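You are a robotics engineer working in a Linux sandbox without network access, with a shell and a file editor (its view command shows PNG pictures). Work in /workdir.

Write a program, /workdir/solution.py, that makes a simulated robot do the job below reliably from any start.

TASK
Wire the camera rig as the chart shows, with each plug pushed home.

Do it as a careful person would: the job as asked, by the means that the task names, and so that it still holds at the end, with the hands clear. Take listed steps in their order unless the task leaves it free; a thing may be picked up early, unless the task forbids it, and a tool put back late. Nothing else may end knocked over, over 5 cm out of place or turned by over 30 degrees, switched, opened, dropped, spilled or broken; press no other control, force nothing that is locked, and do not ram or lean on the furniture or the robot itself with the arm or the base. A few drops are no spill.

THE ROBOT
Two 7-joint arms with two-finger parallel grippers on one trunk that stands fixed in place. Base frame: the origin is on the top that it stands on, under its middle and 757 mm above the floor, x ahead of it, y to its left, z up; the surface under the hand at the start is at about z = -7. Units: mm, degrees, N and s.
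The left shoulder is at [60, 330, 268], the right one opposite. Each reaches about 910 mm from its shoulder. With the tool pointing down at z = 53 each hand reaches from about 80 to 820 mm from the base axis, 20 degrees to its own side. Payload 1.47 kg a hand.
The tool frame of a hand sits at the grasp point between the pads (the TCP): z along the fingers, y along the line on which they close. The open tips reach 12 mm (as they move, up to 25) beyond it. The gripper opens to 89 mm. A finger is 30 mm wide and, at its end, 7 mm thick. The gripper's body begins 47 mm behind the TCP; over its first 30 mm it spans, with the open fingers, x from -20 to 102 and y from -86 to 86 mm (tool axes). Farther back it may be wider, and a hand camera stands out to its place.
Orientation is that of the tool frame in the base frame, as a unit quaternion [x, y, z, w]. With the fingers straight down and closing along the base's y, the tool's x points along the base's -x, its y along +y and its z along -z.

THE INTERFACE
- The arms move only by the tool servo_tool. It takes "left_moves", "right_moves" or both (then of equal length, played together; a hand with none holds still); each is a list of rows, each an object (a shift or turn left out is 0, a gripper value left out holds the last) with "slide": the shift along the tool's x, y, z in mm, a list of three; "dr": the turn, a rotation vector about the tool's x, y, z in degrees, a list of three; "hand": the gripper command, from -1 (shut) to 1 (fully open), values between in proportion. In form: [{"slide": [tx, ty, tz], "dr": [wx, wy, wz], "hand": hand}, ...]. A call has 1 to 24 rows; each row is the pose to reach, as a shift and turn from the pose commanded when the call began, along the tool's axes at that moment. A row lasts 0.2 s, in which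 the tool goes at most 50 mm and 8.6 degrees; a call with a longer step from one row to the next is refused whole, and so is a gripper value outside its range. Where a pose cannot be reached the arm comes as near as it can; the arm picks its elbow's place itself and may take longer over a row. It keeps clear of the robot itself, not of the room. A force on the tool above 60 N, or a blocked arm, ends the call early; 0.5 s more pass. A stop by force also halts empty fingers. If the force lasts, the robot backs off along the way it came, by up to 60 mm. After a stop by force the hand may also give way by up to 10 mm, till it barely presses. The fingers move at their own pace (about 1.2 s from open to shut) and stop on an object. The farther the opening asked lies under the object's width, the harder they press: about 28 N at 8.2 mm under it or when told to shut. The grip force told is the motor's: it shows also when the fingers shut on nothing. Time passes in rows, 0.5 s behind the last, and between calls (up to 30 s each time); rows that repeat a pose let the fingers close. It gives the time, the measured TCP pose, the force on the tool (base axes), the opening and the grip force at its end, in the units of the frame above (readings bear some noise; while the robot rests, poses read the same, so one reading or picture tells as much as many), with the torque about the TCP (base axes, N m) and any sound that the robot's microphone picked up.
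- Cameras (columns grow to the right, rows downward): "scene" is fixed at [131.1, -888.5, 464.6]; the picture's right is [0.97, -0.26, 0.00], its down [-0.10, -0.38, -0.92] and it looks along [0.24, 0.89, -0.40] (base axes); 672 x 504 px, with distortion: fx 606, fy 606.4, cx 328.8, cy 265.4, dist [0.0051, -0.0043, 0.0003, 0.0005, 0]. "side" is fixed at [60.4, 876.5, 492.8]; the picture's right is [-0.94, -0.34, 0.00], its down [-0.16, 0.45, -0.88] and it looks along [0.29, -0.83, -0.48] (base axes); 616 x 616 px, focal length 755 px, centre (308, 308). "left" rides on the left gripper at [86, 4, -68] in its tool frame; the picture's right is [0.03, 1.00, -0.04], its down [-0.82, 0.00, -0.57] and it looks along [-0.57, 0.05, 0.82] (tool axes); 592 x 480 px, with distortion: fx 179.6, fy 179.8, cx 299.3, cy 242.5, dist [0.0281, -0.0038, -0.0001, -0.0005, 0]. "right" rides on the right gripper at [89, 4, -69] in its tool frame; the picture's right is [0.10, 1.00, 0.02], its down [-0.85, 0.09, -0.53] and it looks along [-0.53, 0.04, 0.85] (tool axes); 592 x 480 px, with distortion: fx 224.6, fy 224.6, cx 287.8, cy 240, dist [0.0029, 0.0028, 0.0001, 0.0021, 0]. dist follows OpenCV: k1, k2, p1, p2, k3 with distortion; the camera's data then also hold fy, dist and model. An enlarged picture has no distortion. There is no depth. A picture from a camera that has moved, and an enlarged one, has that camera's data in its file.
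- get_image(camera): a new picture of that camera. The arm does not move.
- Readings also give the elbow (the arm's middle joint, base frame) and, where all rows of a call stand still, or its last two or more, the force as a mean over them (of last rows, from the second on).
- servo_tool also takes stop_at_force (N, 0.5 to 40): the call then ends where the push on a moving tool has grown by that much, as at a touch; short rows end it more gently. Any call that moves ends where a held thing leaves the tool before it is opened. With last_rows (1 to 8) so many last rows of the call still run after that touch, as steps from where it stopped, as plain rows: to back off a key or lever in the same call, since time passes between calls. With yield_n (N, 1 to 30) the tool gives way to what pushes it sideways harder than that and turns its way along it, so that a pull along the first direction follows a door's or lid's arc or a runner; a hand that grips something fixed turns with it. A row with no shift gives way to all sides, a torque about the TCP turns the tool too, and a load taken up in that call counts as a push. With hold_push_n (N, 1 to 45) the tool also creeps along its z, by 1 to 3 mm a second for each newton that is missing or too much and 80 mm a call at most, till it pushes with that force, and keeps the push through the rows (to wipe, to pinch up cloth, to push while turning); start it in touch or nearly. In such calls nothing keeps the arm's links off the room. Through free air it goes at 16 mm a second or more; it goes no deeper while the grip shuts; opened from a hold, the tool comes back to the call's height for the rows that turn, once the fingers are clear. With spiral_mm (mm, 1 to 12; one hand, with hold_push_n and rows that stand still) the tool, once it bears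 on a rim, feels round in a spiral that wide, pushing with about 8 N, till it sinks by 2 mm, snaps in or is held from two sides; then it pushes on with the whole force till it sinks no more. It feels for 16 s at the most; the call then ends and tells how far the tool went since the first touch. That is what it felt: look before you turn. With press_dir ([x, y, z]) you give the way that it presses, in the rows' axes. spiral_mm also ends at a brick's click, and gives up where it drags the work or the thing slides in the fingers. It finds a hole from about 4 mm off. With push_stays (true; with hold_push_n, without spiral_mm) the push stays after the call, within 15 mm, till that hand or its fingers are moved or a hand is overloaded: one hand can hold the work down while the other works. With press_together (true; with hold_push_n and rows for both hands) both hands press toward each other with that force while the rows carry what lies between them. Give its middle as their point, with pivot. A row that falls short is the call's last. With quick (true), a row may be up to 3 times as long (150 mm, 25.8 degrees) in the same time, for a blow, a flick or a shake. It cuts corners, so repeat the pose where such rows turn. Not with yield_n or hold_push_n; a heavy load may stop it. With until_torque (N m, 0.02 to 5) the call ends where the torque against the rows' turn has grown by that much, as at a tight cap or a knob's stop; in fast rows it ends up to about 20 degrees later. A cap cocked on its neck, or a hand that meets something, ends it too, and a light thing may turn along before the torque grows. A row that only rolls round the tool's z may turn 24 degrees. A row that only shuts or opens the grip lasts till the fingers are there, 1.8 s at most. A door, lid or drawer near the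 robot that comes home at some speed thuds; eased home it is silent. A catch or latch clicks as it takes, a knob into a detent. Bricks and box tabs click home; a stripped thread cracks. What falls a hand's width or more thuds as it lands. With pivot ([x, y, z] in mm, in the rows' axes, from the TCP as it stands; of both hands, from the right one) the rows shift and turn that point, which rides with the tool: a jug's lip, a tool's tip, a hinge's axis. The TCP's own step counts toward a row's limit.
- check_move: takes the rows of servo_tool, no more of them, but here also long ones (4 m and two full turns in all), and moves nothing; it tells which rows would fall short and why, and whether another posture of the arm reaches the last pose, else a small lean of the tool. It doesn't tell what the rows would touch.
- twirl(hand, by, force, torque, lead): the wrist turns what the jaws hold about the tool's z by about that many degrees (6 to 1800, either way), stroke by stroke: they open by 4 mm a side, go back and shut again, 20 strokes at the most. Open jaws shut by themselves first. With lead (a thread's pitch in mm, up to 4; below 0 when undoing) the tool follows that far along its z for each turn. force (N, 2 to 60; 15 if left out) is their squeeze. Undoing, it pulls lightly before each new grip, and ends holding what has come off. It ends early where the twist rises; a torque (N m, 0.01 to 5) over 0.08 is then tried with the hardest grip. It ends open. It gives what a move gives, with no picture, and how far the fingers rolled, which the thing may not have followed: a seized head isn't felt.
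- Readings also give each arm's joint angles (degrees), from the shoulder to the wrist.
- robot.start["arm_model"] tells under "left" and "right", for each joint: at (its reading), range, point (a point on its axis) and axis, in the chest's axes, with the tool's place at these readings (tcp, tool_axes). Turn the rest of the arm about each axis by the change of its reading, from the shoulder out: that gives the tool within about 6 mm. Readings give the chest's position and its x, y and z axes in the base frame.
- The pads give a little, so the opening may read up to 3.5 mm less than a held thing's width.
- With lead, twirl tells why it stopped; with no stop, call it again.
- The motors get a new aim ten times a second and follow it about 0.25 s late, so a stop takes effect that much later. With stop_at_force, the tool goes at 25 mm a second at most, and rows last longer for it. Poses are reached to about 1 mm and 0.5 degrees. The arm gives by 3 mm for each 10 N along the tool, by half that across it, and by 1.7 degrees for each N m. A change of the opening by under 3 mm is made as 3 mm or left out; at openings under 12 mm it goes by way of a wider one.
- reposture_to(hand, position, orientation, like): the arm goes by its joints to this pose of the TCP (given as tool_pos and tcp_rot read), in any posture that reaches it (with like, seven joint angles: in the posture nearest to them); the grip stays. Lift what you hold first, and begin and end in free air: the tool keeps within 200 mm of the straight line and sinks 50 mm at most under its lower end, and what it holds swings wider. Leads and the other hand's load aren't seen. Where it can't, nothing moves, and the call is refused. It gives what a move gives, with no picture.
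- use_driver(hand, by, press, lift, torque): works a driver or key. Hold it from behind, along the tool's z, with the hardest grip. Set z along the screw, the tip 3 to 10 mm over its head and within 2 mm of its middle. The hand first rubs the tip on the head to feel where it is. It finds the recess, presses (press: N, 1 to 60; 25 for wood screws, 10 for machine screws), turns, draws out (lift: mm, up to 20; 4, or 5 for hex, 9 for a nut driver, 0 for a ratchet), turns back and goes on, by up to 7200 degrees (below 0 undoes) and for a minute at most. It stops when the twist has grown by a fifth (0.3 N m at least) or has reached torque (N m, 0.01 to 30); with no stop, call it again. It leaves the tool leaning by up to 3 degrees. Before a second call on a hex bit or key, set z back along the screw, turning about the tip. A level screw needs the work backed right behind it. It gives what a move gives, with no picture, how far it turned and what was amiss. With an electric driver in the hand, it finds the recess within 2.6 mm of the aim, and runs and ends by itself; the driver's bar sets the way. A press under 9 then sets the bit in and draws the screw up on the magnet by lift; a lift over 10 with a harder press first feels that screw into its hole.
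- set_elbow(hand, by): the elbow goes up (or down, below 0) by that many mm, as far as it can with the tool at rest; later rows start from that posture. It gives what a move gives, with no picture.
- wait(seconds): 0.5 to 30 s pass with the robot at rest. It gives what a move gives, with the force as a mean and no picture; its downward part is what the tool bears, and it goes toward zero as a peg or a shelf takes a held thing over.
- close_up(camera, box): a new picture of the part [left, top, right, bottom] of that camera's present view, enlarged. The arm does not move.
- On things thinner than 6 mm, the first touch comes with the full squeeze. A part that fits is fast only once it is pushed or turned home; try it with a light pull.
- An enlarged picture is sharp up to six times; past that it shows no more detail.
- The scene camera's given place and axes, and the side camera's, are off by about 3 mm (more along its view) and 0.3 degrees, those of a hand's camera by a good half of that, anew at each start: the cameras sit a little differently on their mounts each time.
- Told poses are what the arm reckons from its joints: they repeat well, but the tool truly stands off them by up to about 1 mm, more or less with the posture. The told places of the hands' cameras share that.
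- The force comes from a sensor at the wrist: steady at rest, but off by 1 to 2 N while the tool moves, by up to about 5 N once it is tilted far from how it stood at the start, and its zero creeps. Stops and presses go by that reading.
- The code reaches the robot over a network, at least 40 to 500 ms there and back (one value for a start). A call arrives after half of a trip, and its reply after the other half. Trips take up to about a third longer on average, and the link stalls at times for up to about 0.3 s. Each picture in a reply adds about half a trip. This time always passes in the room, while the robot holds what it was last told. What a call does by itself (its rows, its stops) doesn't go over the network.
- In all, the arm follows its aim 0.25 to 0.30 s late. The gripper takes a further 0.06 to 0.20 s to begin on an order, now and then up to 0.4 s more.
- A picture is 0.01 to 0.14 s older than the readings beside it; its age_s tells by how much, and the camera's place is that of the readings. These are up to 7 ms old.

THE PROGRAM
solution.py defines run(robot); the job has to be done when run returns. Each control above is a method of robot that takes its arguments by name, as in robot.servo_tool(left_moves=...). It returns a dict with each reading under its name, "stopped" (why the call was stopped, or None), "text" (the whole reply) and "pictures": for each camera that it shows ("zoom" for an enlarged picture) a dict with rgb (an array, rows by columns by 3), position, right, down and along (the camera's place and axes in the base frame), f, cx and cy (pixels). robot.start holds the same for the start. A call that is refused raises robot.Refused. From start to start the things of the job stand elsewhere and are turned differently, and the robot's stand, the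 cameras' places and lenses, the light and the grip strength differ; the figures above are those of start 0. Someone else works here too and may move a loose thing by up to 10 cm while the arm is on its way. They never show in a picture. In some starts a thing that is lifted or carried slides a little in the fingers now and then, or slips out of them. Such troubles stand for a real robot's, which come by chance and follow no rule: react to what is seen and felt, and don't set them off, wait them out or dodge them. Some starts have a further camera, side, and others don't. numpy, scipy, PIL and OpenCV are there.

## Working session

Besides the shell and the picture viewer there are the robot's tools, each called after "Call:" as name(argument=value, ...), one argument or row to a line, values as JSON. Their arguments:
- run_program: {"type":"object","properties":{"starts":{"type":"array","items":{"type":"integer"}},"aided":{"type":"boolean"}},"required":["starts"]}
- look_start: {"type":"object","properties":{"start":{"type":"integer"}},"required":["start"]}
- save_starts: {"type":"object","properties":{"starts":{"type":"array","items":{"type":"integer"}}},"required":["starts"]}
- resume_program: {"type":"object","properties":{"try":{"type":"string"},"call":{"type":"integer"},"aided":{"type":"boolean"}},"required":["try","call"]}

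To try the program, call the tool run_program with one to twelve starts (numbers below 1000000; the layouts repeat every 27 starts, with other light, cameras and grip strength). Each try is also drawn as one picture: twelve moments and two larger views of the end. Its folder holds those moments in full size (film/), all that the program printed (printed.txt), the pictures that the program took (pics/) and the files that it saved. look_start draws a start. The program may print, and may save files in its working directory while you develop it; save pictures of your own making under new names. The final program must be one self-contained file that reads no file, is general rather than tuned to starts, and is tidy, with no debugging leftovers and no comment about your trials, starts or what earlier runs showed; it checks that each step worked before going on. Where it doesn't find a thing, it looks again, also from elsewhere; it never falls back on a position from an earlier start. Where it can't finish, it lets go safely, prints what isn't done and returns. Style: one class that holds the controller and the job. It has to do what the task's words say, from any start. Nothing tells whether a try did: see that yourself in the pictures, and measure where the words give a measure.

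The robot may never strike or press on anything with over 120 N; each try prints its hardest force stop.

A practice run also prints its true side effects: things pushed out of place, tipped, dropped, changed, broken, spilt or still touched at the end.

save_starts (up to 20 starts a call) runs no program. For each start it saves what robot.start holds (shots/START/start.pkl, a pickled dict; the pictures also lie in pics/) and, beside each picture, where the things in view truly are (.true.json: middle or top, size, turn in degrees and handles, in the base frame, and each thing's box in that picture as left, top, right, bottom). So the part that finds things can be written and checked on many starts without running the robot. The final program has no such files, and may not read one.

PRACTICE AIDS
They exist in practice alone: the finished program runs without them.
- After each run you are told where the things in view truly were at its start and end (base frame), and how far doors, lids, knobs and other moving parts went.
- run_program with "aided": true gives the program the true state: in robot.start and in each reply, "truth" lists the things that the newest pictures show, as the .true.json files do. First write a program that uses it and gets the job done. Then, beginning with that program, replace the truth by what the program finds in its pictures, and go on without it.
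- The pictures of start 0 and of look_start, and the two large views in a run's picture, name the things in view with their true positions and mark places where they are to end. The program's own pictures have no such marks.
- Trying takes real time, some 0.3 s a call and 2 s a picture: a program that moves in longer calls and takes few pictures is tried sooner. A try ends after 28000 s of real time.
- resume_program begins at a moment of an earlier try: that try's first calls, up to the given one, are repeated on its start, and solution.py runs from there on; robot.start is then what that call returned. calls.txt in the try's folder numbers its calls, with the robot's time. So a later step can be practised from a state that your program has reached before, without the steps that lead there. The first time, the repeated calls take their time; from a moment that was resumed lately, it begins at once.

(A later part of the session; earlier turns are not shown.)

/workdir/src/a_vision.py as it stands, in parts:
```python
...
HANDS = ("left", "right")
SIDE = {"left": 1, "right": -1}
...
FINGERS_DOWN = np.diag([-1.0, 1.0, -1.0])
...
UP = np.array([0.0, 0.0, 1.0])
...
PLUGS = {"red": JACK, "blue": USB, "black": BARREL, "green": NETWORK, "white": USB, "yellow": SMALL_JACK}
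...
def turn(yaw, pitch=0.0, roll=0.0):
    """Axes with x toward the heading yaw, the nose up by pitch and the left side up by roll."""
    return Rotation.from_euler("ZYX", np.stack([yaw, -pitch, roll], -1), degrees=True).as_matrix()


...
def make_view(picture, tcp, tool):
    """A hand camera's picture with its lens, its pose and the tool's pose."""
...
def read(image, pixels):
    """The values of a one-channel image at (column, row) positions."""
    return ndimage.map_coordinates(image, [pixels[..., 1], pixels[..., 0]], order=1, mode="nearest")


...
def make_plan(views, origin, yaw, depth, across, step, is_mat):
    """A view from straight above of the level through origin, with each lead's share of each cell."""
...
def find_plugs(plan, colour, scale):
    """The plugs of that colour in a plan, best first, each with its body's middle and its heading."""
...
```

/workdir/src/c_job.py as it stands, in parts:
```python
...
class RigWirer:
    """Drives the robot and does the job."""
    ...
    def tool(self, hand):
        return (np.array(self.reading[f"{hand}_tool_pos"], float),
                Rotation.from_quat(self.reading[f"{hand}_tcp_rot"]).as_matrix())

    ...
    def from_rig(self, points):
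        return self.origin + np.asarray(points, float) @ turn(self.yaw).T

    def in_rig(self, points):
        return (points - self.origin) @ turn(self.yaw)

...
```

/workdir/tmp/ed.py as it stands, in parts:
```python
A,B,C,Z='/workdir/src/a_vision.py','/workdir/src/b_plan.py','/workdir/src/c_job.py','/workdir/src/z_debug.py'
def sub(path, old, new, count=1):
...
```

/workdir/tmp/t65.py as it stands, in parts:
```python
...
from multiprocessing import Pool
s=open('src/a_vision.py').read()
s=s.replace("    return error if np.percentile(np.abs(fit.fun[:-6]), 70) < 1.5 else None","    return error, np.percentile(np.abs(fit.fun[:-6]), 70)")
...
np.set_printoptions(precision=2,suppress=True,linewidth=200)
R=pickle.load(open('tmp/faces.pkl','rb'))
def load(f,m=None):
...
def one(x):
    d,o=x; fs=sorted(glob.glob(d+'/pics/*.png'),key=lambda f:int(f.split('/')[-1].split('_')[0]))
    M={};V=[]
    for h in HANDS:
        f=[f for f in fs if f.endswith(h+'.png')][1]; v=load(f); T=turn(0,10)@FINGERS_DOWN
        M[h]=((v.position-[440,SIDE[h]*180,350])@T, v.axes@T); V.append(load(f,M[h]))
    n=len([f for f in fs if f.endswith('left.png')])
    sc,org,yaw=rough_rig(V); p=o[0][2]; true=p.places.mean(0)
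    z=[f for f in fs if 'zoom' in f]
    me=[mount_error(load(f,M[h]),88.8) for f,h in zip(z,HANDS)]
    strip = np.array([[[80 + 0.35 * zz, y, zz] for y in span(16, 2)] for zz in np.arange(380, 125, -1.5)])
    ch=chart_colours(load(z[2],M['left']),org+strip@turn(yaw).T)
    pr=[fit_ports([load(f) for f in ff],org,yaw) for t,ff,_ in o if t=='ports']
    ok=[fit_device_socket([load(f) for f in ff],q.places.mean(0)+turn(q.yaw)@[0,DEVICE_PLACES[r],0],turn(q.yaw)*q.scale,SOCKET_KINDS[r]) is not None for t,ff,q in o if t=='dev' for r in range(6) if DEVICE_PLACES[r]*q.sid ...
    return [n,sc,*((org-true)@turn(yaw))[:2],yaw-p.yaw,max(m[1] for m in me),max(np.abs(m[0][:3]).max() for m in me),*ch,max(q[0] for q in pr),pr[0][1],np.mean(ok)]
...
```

```bash
cd /workdir && cat > tmp/t66.py <<'EOF'
import sys,glob,json,pickle,cv2,numpy as np
from multiprocessing import Pool
exec(open('src/a_vision.py').read()); exec(open('src/b_plan.py').read()); exec(open('src/c_job.py').read())
np.set_printoptions(precision=2,suppress=True,linewidth=200)
R=pickle.load(open('tmp/faces.pkl','rb'))
def load(f,m=None):
    j=json.load(open(f[:-4]+'.json')); j['rgb']=cv2.imread(f)[...,::-1].copy()
    v=make_view(j,np.zeros(3),np.eye(3))
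    if m is not None: v.tool=v.axes.T@m[1]; v.tcp=v.position-v.tool@m[0]
    return v
_cs=colour_shares
def one(x):
    d,o=x; fs=sorted(glob.glob(d+'/pics/*.png'),key=lambda f:int(f.split('/')[-1].split('_')[0]))
    M={}
    for h in HANDS:
        f=[f for f in fs if f.endswith(h+'.png')][1]; v=load(f); T=turn(0,10)@FINGERS_DOWN
        M[h]=((v.position-[440,SIDE[h]*180,350])@T, v.axes@T)
    z=[f for f in fs if 'zoom' in f]; k=z.index(o[-1][1][1])+1; p=o[-1][2]
    j=RigWirer.__new__(RigWirer); j.origin=p.places.mean(0)-33*UP; j.yaw=p.yaw; j.scale=p.scale
    out={}
    for h,ff in (('right',z[k:k+2]),('left',z[k+2:k+4])):
        middle=j.in_rig(np.array([j.from_rig([-120,0,0])[0],0,0]))[1]; edges=middle+SIDE[h]*np.array([[-170,230],[190,600]])
        plan=make_plan([load(f,M[h]) for f in ff],j.origin+6.25*UP,j.yaw,(-400,0),(edges.min(),edges.max()),0.8,j.is_mat)
        for c in PLUGS:
            P=find_plugs(plan,c,j.scale); sc=[q.score for q in P]+[0]*3
            area=plan.shares[c].sum()*0.64
            if c not in out or sc[0]+sc[1]>out[c][0]+out[c][1]: out[c]=[*sc[:3],area]
    return [out[c] for c in PLUGS]
X=np.array(Pool(6).map(one,R)); np.save('tmp/t66.npy',X)
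for i,c in enumerate(PLUGS):
    for k,nm in enumerate('best second third area'.split()):
        v=X[:,i,k]; print(c,nm,np.percentile(v,[0,3,50,97,100]),R[v.argmin()][0][5:],R[v.argmax()][0][5:])
EOF
time python tmp/t66.py
```

```text
red best [1.32 1.32 1.34 1.34 1.35] 034_start112161 019_start49
red second [1.3  1.3  1.33 1.34 1.34] 019_start36 019_start49
red third [0. 0. 0. 0. 0.] 016_start16 016_start16
red area [2180.57 2266.34 2795.28 3060.14 3080.41] 034_start183411 024_start68
blue best [1.1  1.12 1.28 1.34 1.35] 019_start36 024_start53
blue second [1.04 1.08 1.16 1.31 1.35] 030_start400 016_start26
blue third [0. 0. 0. 0. 0.] 016_start16 016_start16
blue area [2628.45 2810.48 3264.77 3696.09 3881.55] 024_start56 032_start421
black best [1.12 1.16 1.26 1.32 1.33] 032_start422 034_start365501
black second [0.89 1.01 1.23 1.31 1.32] 032_start422 028_start131
black third [0.  0.  0.  0.  0.9] 016_start16 019_start45
black area [2240.24 2411.2  3029.99 3721.79 3945.26] 032_start421 034_start333510
green best [1.22 1.29 1.34 1.35 1.35] 033_start513527 019_start47
green second [1.16 1.18 1.32 1.34 1.35] 027_start113 027_start106
green third [0. 0. 0. 0. 0.] 016_start16 016_start16
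green area [2543.87 2587.27 3078.28 3395.2  3606.52] 019_start42 025_start87
white best [1.24 1.27 1.34 1.35 1.35] 027_start108 033_start546936
white second [1.17 1.19 1.31 1.34 1.35] 033_start742734 032_start411
white third [0.   0.   0.   0.84 0.95] 016_start16 024_start51
white area [2363.69 2492.09 3134.98 4020.1  4355.76] 027_start108 030_start159
yellow best [1.14 1.18 1.33 1.34 1.35] 027_start114 024_start53
yellow second [1.08 1.1  1.3  1.34 1.34] 024_start68 032_start423
yellow third [0.   0.   0.   0.   0.87] 016_start16 027_start95
yellow area [1898.86 1994.97 2834.76 3512.26 3665.73] 029_start110 025_start87
real	2m1.820s
user	3m49.418s
sys	0m10.101s
```

Call:
save_starts(
  starts=[5000,5001,5002,5003,5004,5005,5006,5007,5008,5009,5010,5011,5012,5013,5014,5015,5016,5017,5018,5019],
)

```text
shots/5000: start.pkl, pics/000_scene.true.json, pics/000_right.true.json, pics/000_left.true.json, pics/000_side.true.json
shots/5001: start.pkl, pics/000_scene.true.json, pics/000_right.true.json, pics/000_left.true.json, pics/000_side.true.json
shots/5002: start.pkl, pics/000_scene.true.json, pics/000_right.true.json, pics/000_left.true.json, pics/000_side.true.json
shots/5003: start.pkl, pics/000_scene.true.json, pics/000_right.true.json, pics/000_left.true.json, pics/000_side.true.json
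shots/5004: start.pkl, pics/000_scene.true.json, pics/000_right.true.json, pics/000_left.true.json, pics/000_side.true.json
shots/5005: start.pkl, pics/000_scene.true.json, pics/000_right.true.json, pics/000_left.true.json, pics/000_side.true.json
shots/5006: start.pkl, pics/000_scene.true.json, pics/000_right.true.json, pics/000_left.true.json, pics/000_side.true.json
shots/5007: start.pkl, pics/000_scene.true.json, pics/000_right.true.json, pics/000_left.true.json, pics/000_side.true.json
shots/5008: start.pkl, pics/000_scene.true.json, pics/000_right.true.json, pics/000_left.true.json, pics/000_side.true.json
shots/5009: start.pkl, pics/000_scene.true.json, pics/000_right.true.json, pics/000_left.true.json, pics/000_side.true.json
shots/5010: start.pkl, pics/000_scene.true.json, pics/000_right.true.json, pics/000_left.true.json, pics/000_side.true.json
shots/5011: start.pkl, pics/000_scene.true.json, pics/000_right.true.json, pics/000_left.true.json, pics/000_side.true.json
shots/5012: start.pkl, pics/000_scene.true.json, pics/000_right.true.json, pics/000_left.true.json, pics/000_side.true.json
shots/5013: start.pkl, pics/000_scene.true.json, pics/000_right.true.json, pics/000_left.true.json, pics/000_side.true.json
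shots/5014: start.pkl, pics/000_scene.true.json, pics/000_right.true.json, pics/000_left.true.json, pics/000_side.true.json
shots/5015: start.pkl, pics/000_scene.true.json, pics/000_right.true.json, pics/000_left.true.json, pics/000_side.true.json
shots/5016: start.pkl, pics/000_scene.true.json, pics/000_right.true.json, pics/000_left.true.json, pics/000_side.true.json
shots/5017: start.pkl, pics/000_scene.true.json, pics/000_right.true.json, pics/000_left.true.json, pics/000_side.true.json
shots/5018: start.pkl, pics/000_scene.true.json, pics/000_right.true.json, pics/000_left.true.json, pics/000_side.true.json
shots/5019: start.pkl, pics/000_scene.true.json, pics/000_right.true.json, pics/000_left.true.json, pics/000_side.true.json
```

Call:
save_starts(
  starts=[5020,5021,5022,5023,5024,5025,5026,5027,5028,5029,5030,5031,5032,5033,5034,5035,5036,5037,5038,5039],
)

```text
shots/5020: start.pkl, pics/000_scene.true.json, pics/000_right.true.json, pics/000_left.true.json, pics/000_side.true.json
shots/5021: start.pkl, pics/000_scene.true.json, pics/000_right.true.json, pics/000_left.true.json, pics/000_side.true.json
shots/5022: start.pkl, pics/000_scene.true.json, pics/000_right.true.json, pics/000_left.true.json, pics/000_side.true.json
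shots/5023: start.pkl, pics/000_scene.true.json, pics/000_right.true.json, pics/000_left.true.json, pics/000_side.true.json
shots/5024: start.pkl, pics/000_scene.true.json, pics/000_right.true.json, pics/000_left.true.json, pics/000_side.true.json
shots/5025: start.pkl, pics/000_scene.true.json, pics/000_right.true.json, pics/000_left.true.json, pics/000_side.true.json
shots/5026: start.pkl, pics/000_scene.true.json, pics/000_right.true.json, pics/000_left.true.json, pics/000_side.true.json
shots/5027: start.pkl, pics/000_scene.true.json, pics/000_right.true.json, pics/000_left.true.json, pics/000_side.true.json
shots/5028: start.pkl, pics/000_scene.true.json, pics/000_right.true.json, pics/000_left.true.json, pics/000_side.true.json
shots/5029: start.pkl, pics/000_scene.true.json, pics/000_right.true.json, pics/000_left.true.json, pics/000_side.true.json
shots/5030: start.pkl, pics/000_scene.true.json, pics/000_right.true.json, pics/000_left.true.json, pics/000_side.true.json
shots/5031: start.pkl, pics/000_scene.true.json, pics/000_right.true.json, pics/000_left.true.json, pics/000_side.true.json
shots/5032: start.pkl, pics/000_scene.true.json, pics/000_right.true.json, pics/000_left.true.json, pics/000_side.true.json
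shots/5033: start.pkl, pics/000_scene.true.json, pics/000_right.true.json, pics/000_left.true.json, pics/000_side.true.json
shots/5034: start.pkl, pics/000_scene.true.json, pics/000_right.true.json, pics/000_left.true.json, pics/000_side.true.json
shots/5035: start.pkl, pics/000_scene.true.json, pics/000_right.true.json, pics/000_left.true.json, pics/000_side.true.json
shots/5036: start.pkl, pics/000_scene.true.json, pics/000_right.true.json, pics/000_left.true.json, pics/000_side.true.json
shots/5037: start.pkl, pics/000_scene.true.json, pics/000_right.true.json, pics/000_left.true.json, pics/000_side.true.json
shots/5038: start.pkl, pics/000_scene.true.json, pics/000_right.true.json, pics/000_left.true.json, pics/000_side.true.json
shots/5039: start.pkl, pics/000_scene.true.json, pics/000_right.true.json, pics/000_left.true.json, pics/000_side.true.json
```

Call:
save_starts(
  starts=[5040,5041,5042,5043,5044,5045,5046,5047,5048,5049,5050,5051,5052,5053,5054,5055,5056,5057,5058,5059],
)

```text
shots/5040: start.pkl, pics/000_scene.true.json, pics/000_right.true.json, pics/000_left.true.json, pics/000_side.true.json
shots/5041: start.pkl, pics/000_scene.true.json, pics/000_right.true.json, pics/000_left.true.json, pics/000_side.true.json
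shots/5042: start.pkl, pics/000_scene.true.json, pics/000_right.true.json, pics/000_left.true.json, pics/000_side.true.json
shots/5043: start.pkl, pics/000_scene.true.json, pics/000_right.true.json, pics/000_left.true.json, pics/000_side.true.json
shots/5044: start.pkl, pics/000_scene.true.json, pics/000_right.true.json, pics/000_left.true.json, pics/000_side.true.json
shots/5045: start.pkl, pics/000_scene.true.json, pics/000_right.true.json, pics/000_left.true.json, pics/000_side.true.json
shots/5046: start.pkl, pics/000_scene.true.json, pics/000_right.true.json, pics/000_left.true.json, pics/000_side.true.json
shots/5047: start.pkl, pics/000_scene.true.json, pics/000_right.true.json, pics/000_left.true.json, pics/000_side.true.json
shots/5048: start.pkl, pics/000_scene.true.json, pics/000_right.true.json, pics/000_left.true.json, pics/000_side.true.json
shots/5049: start.pkl, pics/000_scene.true.json, pics/000_right.true.json, pics/000_left.true.json, pics/000_side.true.json
shots/5050: start.pkl, pics/000_scene.true.json, pics/000_right.true.json, pics/000_left.true.json, pics/000_side.true.json
shots/5051: start.pkl, pics/000_scene.true.json, pics/000_right.true.json, pics/000_left.true.json, pics/000_side.true.json
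shots/5052: start.pkl, pics/000_scene.true.json, pics/000_right.true.json, pics/000_left.true.json, pics/000_side.true.json
shots/5053: start.pkl, pics/000_scene.true.json, pics/000_right.true.json, pics/000_left.true.json, pics/000_side.true.json
shots/5054: start.pkl, pics/000_scene.true.json, pics/000_right.true.json, pics/000_left.true.json, pics/000_side.true.json
shots/5055: start.pkl, pics/000_scene.true.json, pics/000_right.true.json, pics/000_left.true.json, pics/000_side.true.json
shots/5056: start.pkl, pics/000_scene.true.json, pics/000_right.true.json, pics/000_left.true.json, pics/000_side.true.json
shots/5057: start.pkl, pics/000_scene.true.json, pics/000_right.true.json, pics/000_left.true.json, pics/000_side.true.json
shots/5058: start.pkl, pics/000_scene.true.json, pics/000_right.true.json, pics/000_left.true.json, pics/000_side.true.json
shots/5059: start.pkl, pics/000_scene.true.json, pics/000_right.true.json, pics/000_left.true.json, pics/000_side.true.json
```

Call:
save_starts(
  starts=[5060,5061,5062,5063,5064,5065,5066,5067,5068,5069,5070,5071,5072,5073,5074,5075,5076,5077,5078,5079],
)

```text
shots/5060: start.pkl, pics/000_scene.true.json, pics/000_right.true.json, pics/000_left.true.json, pics/000_side.true.json
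shots/5061: start.pkl, pics/000_scene.true.json, pics/000_right.true.json, pics/000_left.true.json, pics/000_side.true.json
shots/5062: start.pkl, pics/000_scene.true.json, pics/000_right.true.json, pics/000_left.true.json, pics/000_side.true.json
shots/5063: start.pkl, pics/000_scene.true.json, pics/000_right.true.json, pics/000_left.true.json, pics/000_side.true.json
shots/5064: start.pkl, pics/000_scene.true.json, pics/000_right.true.json, pics/000_left.true.json, pics/000_side.true.json
shots/5065: start.pkl, pics/000_scene.true.json, pics/000_right.true.json, pics/000_left.true.json, pics/000_side.true.json
shots/5066: start.pkl, pics/000_scene.true.json, pics/000_right.true.json, pics/000_left.true.json, pics/000_side.true.json
shots/5067: start.pkl, pics/000_scene.true.json, pics/000_right.true.json, pics/000_left.true.json, pics/000_side.true.json
shots/5068: start.pkl, pics/000_scene.true.json, pics/000_right.true.json, pics/000_left.true.json, pics/000_side.true.json
shots/5069: start.pkl, pics/000_scene.true.json, pics/000_right.true.json, pics/000_left.true.json, pics/000_side.true.json
shots/5070: start.pkl, pics/000_scene.true.json, pics/000_right.true.json, pics/000_left.true.json, pics/000_side.true.json
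shots/5071: start.pkl, pics/000_scene.true.json, pics/000_right.true.json, pics/000_left.true.json, pics/000_side.true.json
shots/5072: start.pkl, pics/000_scene.true.json, pics/000_right.true.json, pics/000_left.true.json, pics/000_side.true.json
shots/5073: start.pkl, pics/000_scene.true.json, pics/000_right.true.json, pics/000_left.true.json, pics/000_side.true.json
shots/5074: start.pkl, pics/000_scene.true.json, pics/000_right.true.json, pics/000_left.true.json, pics/000_side.true.json
shots/5075: start.pkl, pics/000_scene.true.json, pics/000_right.true.json, pics/000_left.true.json, pics/000_side.true.json
shots/5076: start.pkl, pics/000_scene.true.json, pics/000_right.true.json, pics/000_left.true.json, pics/000_side.true.json
shots/5077: start.pkl, pics/000_scene.true.json, pics/000_right.true.json, pics/000_left.true.json, pics/000_side.true.json
shots/5078: start.pkl, pics/000_scene.true.json, pics/000_right.true.json, pics/000_left.true.json, pics/000_side.true.json
shots/5079: start.pkl, pics/000_scene.true.json, pics/000_right.true.json, pics/000_left.true.json, pics/000_side.true.json
```

Call:
save_starts(
  starts=[5080,5081,5082,5083,5084,5085,5086,5087,5088,5089,5090,5091,5092,5093,5094,5095,5096,5097,5098,5099],
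)

```text
shots/5080: start.pkl, pics/000_scene.true.json, pics/000_right.true.json, pics/000_left.true.json, pics/000_side.true.json
shots/5081: start.pkl, pics/000_scene.true.json, pics/000_right.true.json, pics/000_left.true.json, pics/000_side.true.json
shots/5082: start.pkl, pics/000_scene.true.json, pics/000_right.true.json, pics/000_left.true.json, pics/000_side.true.json
shots/5083: start.pkl, pics/000_scene.true.json, pics/000_right.true.json, pics/000_left.true.json, pics/000_side.true.json
shots/5084: start.pkl, pics/000_scene.true.json, pics/000_right.true.json, pics/000_left.true.json, pics/000_side.true.json
shots/5085: start.pkl, pics/000_scene.true.json, pics/000_right.true.json, pics/000_left.true.json, pics/000_side.true.json
shots/5086: start.pkl, pics/000_scene.true.json, pics/000_right.true.json, pics/000_left.true.json, pics/000_side.true.json
shots/5087: start.pkl, pics/000_scene.true.json, pics/000_right.true.json, pics/000_left.true.json, pics/000_side.true.json
shots/5088: start.pkl, pics/000_scene.true.json, pics/000_right.true.json, pics/000_left.true.json, pics/000_side.true.json
shots/5089: start.pkl, pics/000_scene.true.json, pics/000_right.true.json, pics/000_left.true.json, pics/000_side.true.json
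shots/5090: start.pkl, pics/000_scene.true.json, pics/000_right.true.json, pics/000_left.true.json, pics/000_side.true.json
shots/5091: start.pkl, pics/000_scene.true.json, pics/000_right.true.json, pics/000_left.true.json, pics/000_side.true.json
shots/5092: start.pkl, pics/000_scene.true.json, pics/000_right.true.json, pics/000_left.true.json, pics/000_side.true.json
shots/5093: start.pkl, pics/000_scene.true.json, pics/000_right.true.json, pics/000_left.true.json, pics/000_side.true.json
shots/5094: start.pkl, pics/000_scene.true.json, pics/000_right.true.json, pics/000_left.true.json, pics/000_side.true.json
shots/5095: start.pkl, pics/000_scene.true.json, pics/000_right.true.json, pics/000_left.true.json, pics/000_side.true.json
shots/5096: start.pkl, pics/000_scene.true.json, pics/000_right.true.json, pics/000_left.true.json, pics/000_side.true.json
shots/5097: start.pkl, pics/000_scene.true.json, pics/000_right.true.json, pics/000_left.true.json, pics/000_side.true.json
shots/5098: start.pkl, pics/000_scene.true.json, pics/000_right.true.json, pics/000_left.true.json, pics/000_side.true.json
shots/5099: start.pkl, pics/000_scene.true.json, pics/000_right.true.json, pics/000_left.true.json, pics/000_side.true.json
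```

Call:
save_starts(
  starts=[5100,5101,5102,5103,5104,5105,5106,5107,5108,5109,5110,5111,5112,5113,5114,5115,5116,5117,5118,5119],
)

```text
shots/5100: start.pkl, pics/000_scene.true.json, pics/000_right.true.json, pics/000_left.true.json, pics/000_side.true.json
shots/5101: start.pkl, pics/000_scene.true.json, pics/000_right.true.json, pics/000_left.true.json, pics/000_side.true.json
shots/5102: start.pkl, pics/000_scene.true.json, pics/000_right.true.json, pics/000_left.true.json, pics/000_side.true.json
shots/5103: start.pkl, pics/000_scene.true.json, pics/000_right.true.json, pics/000_left.true.json, pics/000_side.true.json
shots/5104: start.pkl, pics/000_scene.true.json, pics/000_right.true.json, pics/000_left.true.json, pics/000_side.true.json
shots/5105: start.pkl, pics/000_scene.true.json, pics/000_right.true.json, pics/000_left.true.json, pics/000_side.true.json
shots/5106: start.pkl, pics/000_scene.true.json, pics/000_right.true.json, pics/000_left.true.json, pics/000_side.true.json
shots/5107: start.pkl, pics/000_scene.true.json, pics/000_right.true.json, pics/000_left.true.json, pics/000_side.true.json
shots/5108: start.pkl, pics/000_scene.true.json, pics/000_right.true.json, pics/000_left.true.json, pics/000_side.true.json
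shots/5109: start.pkl, pics/000_scene.true.json, pics/000_right.true.json, pics/000_left.true.json, pics/000_side.true.json
shots/5110: start.pkl, pics/000_scene.true.json, pics/000_right.true.json, pics/000_left.true.json, pics/000_side.true.json
shots/5111: start.pkl, pics/000_scene.true.json, pics/000_right.true.json, pics/000_left.true.json, pics/000_side.true.json
shots/5112: start.pkl, pics/000_scene.true.json, pics/000_right.true.json, pics/000_left.true.json, pics/000_side.true.json
shots/5113: start.pkl, pics/000_scene.true.json, pics/000_right.true.json, pics/000_left.true.json, pics/000_side.true.json
shots/5114: start.pkl, pics/000_scene.true.json, pics/000_right.true.json, pics/000_left.true.json, pics/000_side.true.json
shots/5115: start.pkl, pics/000_scene.true.json, pics/000_right.true.json, pics/000_left.true.json, pics/000_side.true.json
shots/5116: start.pkl, pics/000_scene.true.json, pics/000_right.true.json, pics/000_left.true.json, pics/000_side.true.json
shots/5117: start.pkl, pics/000_scene.true.json, pics/000_right.true.json, pics/000_left.true.json, pics/000_side.true.json
shots/5118: start.pkl, pics/000_scene.true.json, pics/000_right.true.json, pics/000_left.true.json, pics/000_side.true.json
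shots/5119: start.pkl, pics/000_scene.true.json, pics/000_right.true.json, pics/000_left.true.json, pics/000_side.true.json
```

Call:
save_starts(
  starts=[5120,5121,5122,5123,5124,5125,5126,5127,5128,5129,5130,5131,5132,5133,5134,5135,5136,5137,5138,5139],
)

```text
shots/5120: start.pkl, pics/000_scene.true.json, pics/000_right.true.json, pics/000_left.true.json, pics/000_side.true.json
shots/5121: start.pkl, pics/000_scene.true.json, pics/000_right.true.json, pics/000_left.true.json, pics/000_side.true.json
shots/5122: start.pkl, pics/000_scene.true.json, pics/000_right.true.json, pics/000_left.true.json, pics/000_side.true.json
shots/5123: start.pkl, pics/000_scene.true.json, pics/000_right.true.json, pics/000_left.true.json, pics/000_side.true.json
shots/5124: start.pkl, pics/000_scene.true.json, pics/000_right.true.json, pics/000_left.true.json, pics/000_side.true.json
shots/5125: start.pkl, pics/000_scene.true.json, pics/000_right.true.json, pics/000_left.true.json, pics/000_side.true.json
shots/5126: start.pkl, pics/000_scene.true.json, pics/000_right.true.json, pics/000_left.true.json, pics/000_side.true.json
shots/5127: start.pkl, pics/000_scene.true.json, pics/000_right.true.json, pics/000_left.true.json, pics/000_side.true.json
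shots/5128: start.pkl, pics/000_scene.true.json, pics/000_right.true.json, pics/000_left.true.json, pics/000_side.true.json
shots/5129: start.pkl, pics/000_scene.true.json, pics/000_right.true.json, pics/000_left.true.json, pics/000_side.true.json
shots/5130: start.pkl, pics/000_scene.true.json, pics/000_right.true.json, pics/000_left.true.json, pics/000_side.true.json
shots/5131: start.pkl, pics/000_scene.true.json, pics/000_right.true.json, pics/000_left.true.json, pics/000_side.true.json
shots/5132: start.pkl, pics/000_scene.true.json, pics/000_right.true.json, pics/000_left.true.json, pics/000_side.true.json
shots/5133: start.pkl, pics/000_scene.true.json, pics/000_right.true.json, pics/000_left.true.json, pics/000_side.true.json
shots/5134: start.pkl, pics/000_scene.true.json, pics/000_right.true.json, pics/000_left.true.json, pics/000_side.true.json
shots/5135: start.pkl, pics/000_scene.true.json, pics/000_right.true.json, pics/000_left.true.json, pics/000_side.true.json
shots/5136: start.pkl, pics/000_scene.true.json, pics/000_right.true.json, pics/000_left.true.json, pics/000_side.true.json
shots/5137: start.pkl, pics/000_scene.true.json, pics/000_right.true.json, pics/000_left.true.json, pics/000_side.true.json
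shots/5138: start.pkl, pics/000_scene.true.json, pics/000_right.true.json, pics/000_left.true.json, pics/000_side.true.json
shots/5139: start.pkl, pics/000_scene.true.json, pics/000_right.true.json, pics/000_left.true.json, pics/000_side.true.json
```

Call:
save_starts(
  starts=[5140,5141,5142,5143,5144,5145,5146,5147,5148,5149,5150,5151,5152,5153,5154,5155,5156,5157,5158,5159],
)

```text
shots/5140: start.pkl, pics/000_scene.true.json, pics/000_right.true.json, pics/000_left.true.json, pics/000_side.true.json
shots/5141: start.pkl, pics/000_scene.true.json, pics/000_right.true.json, pics/000_left.true.json, pics/000_side.true.json
shots/5142: start.pkl, pics/000_scene.true.json, pics/000_right.true.json, pics/000_left.true.json, pics/000_side.true.json
shots/5143: start.pkl, pics/000_scene.true.json, pics/000_right.true.json, pics/000_left.true.json, pics/000_side.true.json
shots/5144: start.pkl, pics/000_scene.true.json, pics/000_right.true.json, pics/000_left.true.json, pics/000_side.true.json
shots/5145: start.pkl, pics/000_scene.true.json, pics/000_right.true.json, pics/000_left.true.json, pics/000_side.true.json
shots/5146: start.pkl, pics/000_scene.true.json, pics/000_right.true.json, pics/000_left.true.json, pics/000_side.true.json
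shots/5147: start.pkl, pics/000_scene.true.json, pics/000_right.true.json, pics/000_left.true.json, pics/000_side.true.json
shots/5148: start.pkl, pics/000_scene.true.json, pics/000_right.true.json, pics/000_left.true.json, pics/000_side.true.json
shots/5149: start.pkl, pics/000_scene.true.json, pics/000_right.true.json, pics/000_left.true.json, pics/000_side.true.json
shots/5150: start.pkl, pics/000_scene.true.json, pics/000_right.true.json, pics/000_left.true.json, pics/000_side.true.json
shots/5151: start.pkl, pics/000_scene.true.json, pics/000_right.true.json, pics/000_left.true.json, pics/000_side.true.json
shots/5152: start.pkl, pics/000_scene.true.json, pics/000_right.true.json, pics/000_left.true.json, pics/000_side.true.json
shots/5153: start.pkl, pics/000_scene.true.json, pics/000_right.true.json, pics/000_left.true.json, pics/000_side.true.json
shots/5154: start.pkl, pics/000_scene.true.json, pics/000_right.true.json, pics/000_left.true.json, pics/000_side.true.json
shots/5155: start.pkl, pics/000_scene.true.json, pics/000_right.true.json, pics/000_left.true.json, pics/000_side.true.json
shots/5156: start.pkl, pics/000_scene.true.json, pics/000_right.true.json, pics/000_left.true.json, pics/000_side.true.json
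shots/5157: start.pkl, pics/000_scene.true.json, pics/000_right.true.json, pics/000_left.true.json, pics/000_side.true.json
shots/5158: start.pkl, pics/000_scene.true.json, pics/000_right.true.json, pics/000_left.true.json, pics/000_side.true.json
shots/5159: start.pkl, pics/000_scene.true.json, pics/000_right.true.json, pics/000_left.true.json, pics/000_side.true.json
```

Call:
save_starts(
  starts=[5160,5161,5162,5163,5164,5165,5166,5167,5168,5169,5170,5171,5172,5173,5174,5175,5176,5177,5178,5179],
)

```text
shots/5160: start.pkl, pics/000_scene.true.json, pics/000_right.true.json, pics/000_left.true.json, pics/000_side.true.json
shots/5161: start.pkl, pics/000_scene.true.json, pics/000_right.true.json, pics/000_left.true.json, pics/000_side.true.json
shots/5162: start.pkl, pics/000_scene.true.json, pics/000_right.true.json, pics/000_left.true.json, pics/000_side.true.json
shots/5163: start.pkl, pics/000_scene.true.json, pics/000_right.true.json, pics/000_left.true.json, pics/000_side.true.json
shots/5164: start.pkl, pics/000_scene.true.json, pics/000_right.true.json, pics/000_left.true.json, pics/000_side.true.json
shots/5165: start.pkl, pics/000_scene.true.json, pics/000_right.true.json, pics/000_left.true.json, pics/000_side.true.json
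shots/5166: start.pkl, pics/000_scene.true.json, pics/000_right.true.json, pics/000_left.true.json, pics/000_side.true.json
shots/5167: start.pkl, pics/000_scene.true.json, pics/000_right.true.json, pics/000_left.true.json, pics/000_side.true.json
shots/5168: start.pkl, pics/000_scene.true.json, pics/000_right.true.json, pics/000_left.true.json, pics/000_side.true.json
shots/5169: start.pkl, pics/000_scene.true.json, pics/000_right.true.json, pics/000_left.true.json, pics/000_side.true.json
shots/5170: start.pkl, pics/000_scene.true.json, pics/000_right.true.json, pics/000_left.true.json, pics/000_side.true.json
shots/5171: start.pkl, pics/000_scene.true.json, pics/000_right.true.json, pics/000_left.true.json, pics/000_side.true.json
shots/5172: start.pkl, pics/000_scene.true.json, pics/000_right.true.json, pics/000_left.true.json, pics/000_side.true.json
shots/5173: start.pkl, pics/000_scene.true.json, pics/000_right.true.json, pics/000_left.true.json, pics/000_side.true.json
shots/5174: start.pkl, pics/000_scene.true.json, pics/000_right.true.json, pics/000_left.true.json, pics/000_side.true.json
shots/5175: start.pkl, pics/000_scene.true.json, pics/000_right.true.json, pics/000_left.true.json, pics/000_side.true.json
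shots/5176: start.pkl, pics/000_scene.true.json, pics/000_right.true.json, pics/000_left.true.json, pics/000_side.true.json
shots/5177: start.pkl, pics/000_scene.true.json, pics/000_right.true.json, pics/000_left.true.json, pics/000_side.true.json
shots/5178: start.pkl, pics/000_scene.true.json, pics/000_right.true.json, pics/000_left.true.json, pics/000_side.true.json
shots/5179: start.pkl, pics/000_scene.true.json, pics/000_right.true.json, pics/000_left.true.json, pics/000_side.true.json
```

Call:
save_starts(
  starts=[5180,5181,5182,5183,5184,5185,5186,5187,5188,5189,5190,5191,5192,5193,5194,5195,5196,5197,5198,5199],
)

```text
shots/5180: start.pkl, pics/000_scene.true.json, pics/000_right.true.json, pics/000_left.true.json, pics/000_side.true.json
shots/5181: start.pkl, pics/000_scene.true.json, pics/000_right.true.json, pics/000_left.true.json, pics/000_side.true.json
shots/5182: start.pkl, pics/000_scene.true.json, pics/000_right.true.json, pics/000_left.true.json, pics/000_side.true.json
shots/5183: start.pkl, pics/000_scene.true.json, pics/000_right.true.json, pics/000_left.true.json, pics/000_side.true.json
shots/5184: start.pkl, pics/000_scene.true.json, pics/000_right.true.json, pics/000_left.true.json, pics/000_side.true.json
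shots/5185: start.pkl, pics/000_scene.true.json, pics/000_right.true.json, pics/000_left.true.json, pics/000_side.true.json
shots/5186: start.pkl, pics/000_scene.true.json, pics/000_right.true.json, pics/000_left.true.json, pics/000_side.true.json
shots/5187: start.pkl, pics/000_scene.true.json, pics/000_right.true.json, pics/000_left.true.json, pics/000_side.true.json
shots/5188: start.pkl, pics/000_scene.true.json, pics/000_right.true.json, pics/000_left.true.json, pics/000_side.true.json
shots/5189: start.pkl, pics/000_scene.true.json, pics/000_right.true.json, pics/000_left.true.json, pics/000_side.true.json
shots/5190: start.pkl, pics/000_scene.true.json, pics/000_right.true.json, pics/000_left.true.json, pics/000_side.true.json
shots/5191: start.pkl, pics/000_scene.true.json, pics/000_right.true.json, pics/000_left.true.json, pics/000_side.true.json
shots/5192: start.pkl, pics/000_scene.true.json, pics/000_right.true.json, pics/000_left.true.json, pics/000_side.true.json
shots/5193: start.pkl, pics/000_scene.true.json, pics/000_right.true.json, pics/000_left.true.json, pics/000_side.true.json
shots/5194: start.pkl, pics/000_scene.true.json, pics/000_right.true.json, pics/000_left.true.json, pics/000_side.true.json
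shots/5195: start.pkl, pics/000_scene.true.json, pics/000_right.true.json, pics/000_left.true.json, pics/000_side.true.json
shots/5196: start.pkl, pics/000_scene.true.json, pics/000_right.true.json, pics/000_left.true.json, pics/000_side.true.json
shots/5197: start.pkl, pics/000_scene.true.json, pics/000_right.true.json, pics/000_left.true.json, pics/000_side.true.json
shots/5198: start.pkl, pics/000_scene.true.json, pics/000_right.true.json, pics/000_left.true.json, pics/000_side.true.json
shots/5199: start.pkl, pics/000_scene.true.json, pics/000_right.true.json, pics/000_left.true.json, pics/000_side.true.json
```

```bash
cd /workdir && ls && ls shots | wc -l && cat build.sh && wc -l src/*.py && ls runs | tail -5
```

```text
build.sh
pics
runs
shots
solution.py
src
start0
tmp
232
#!/bin/sh
cd /workdir
if [ "$1" = final ]; then cat src/a_*.py src/b_*.py src/c_*.py > solution.py; else cat src/a_*.py src/b_*.py src/c_*.py src/z_debug.py > solution.py; fi
python tmp/lint.py solution.py; wc -l solution.py
  549 src/a_vision.py
  223 src/b_plan.py
  803 src/c_job.py
   99 src/z_debug.py
 1674 total
034_start660031
034_start879472
034_start941942
034_start970283
034_start992454
```

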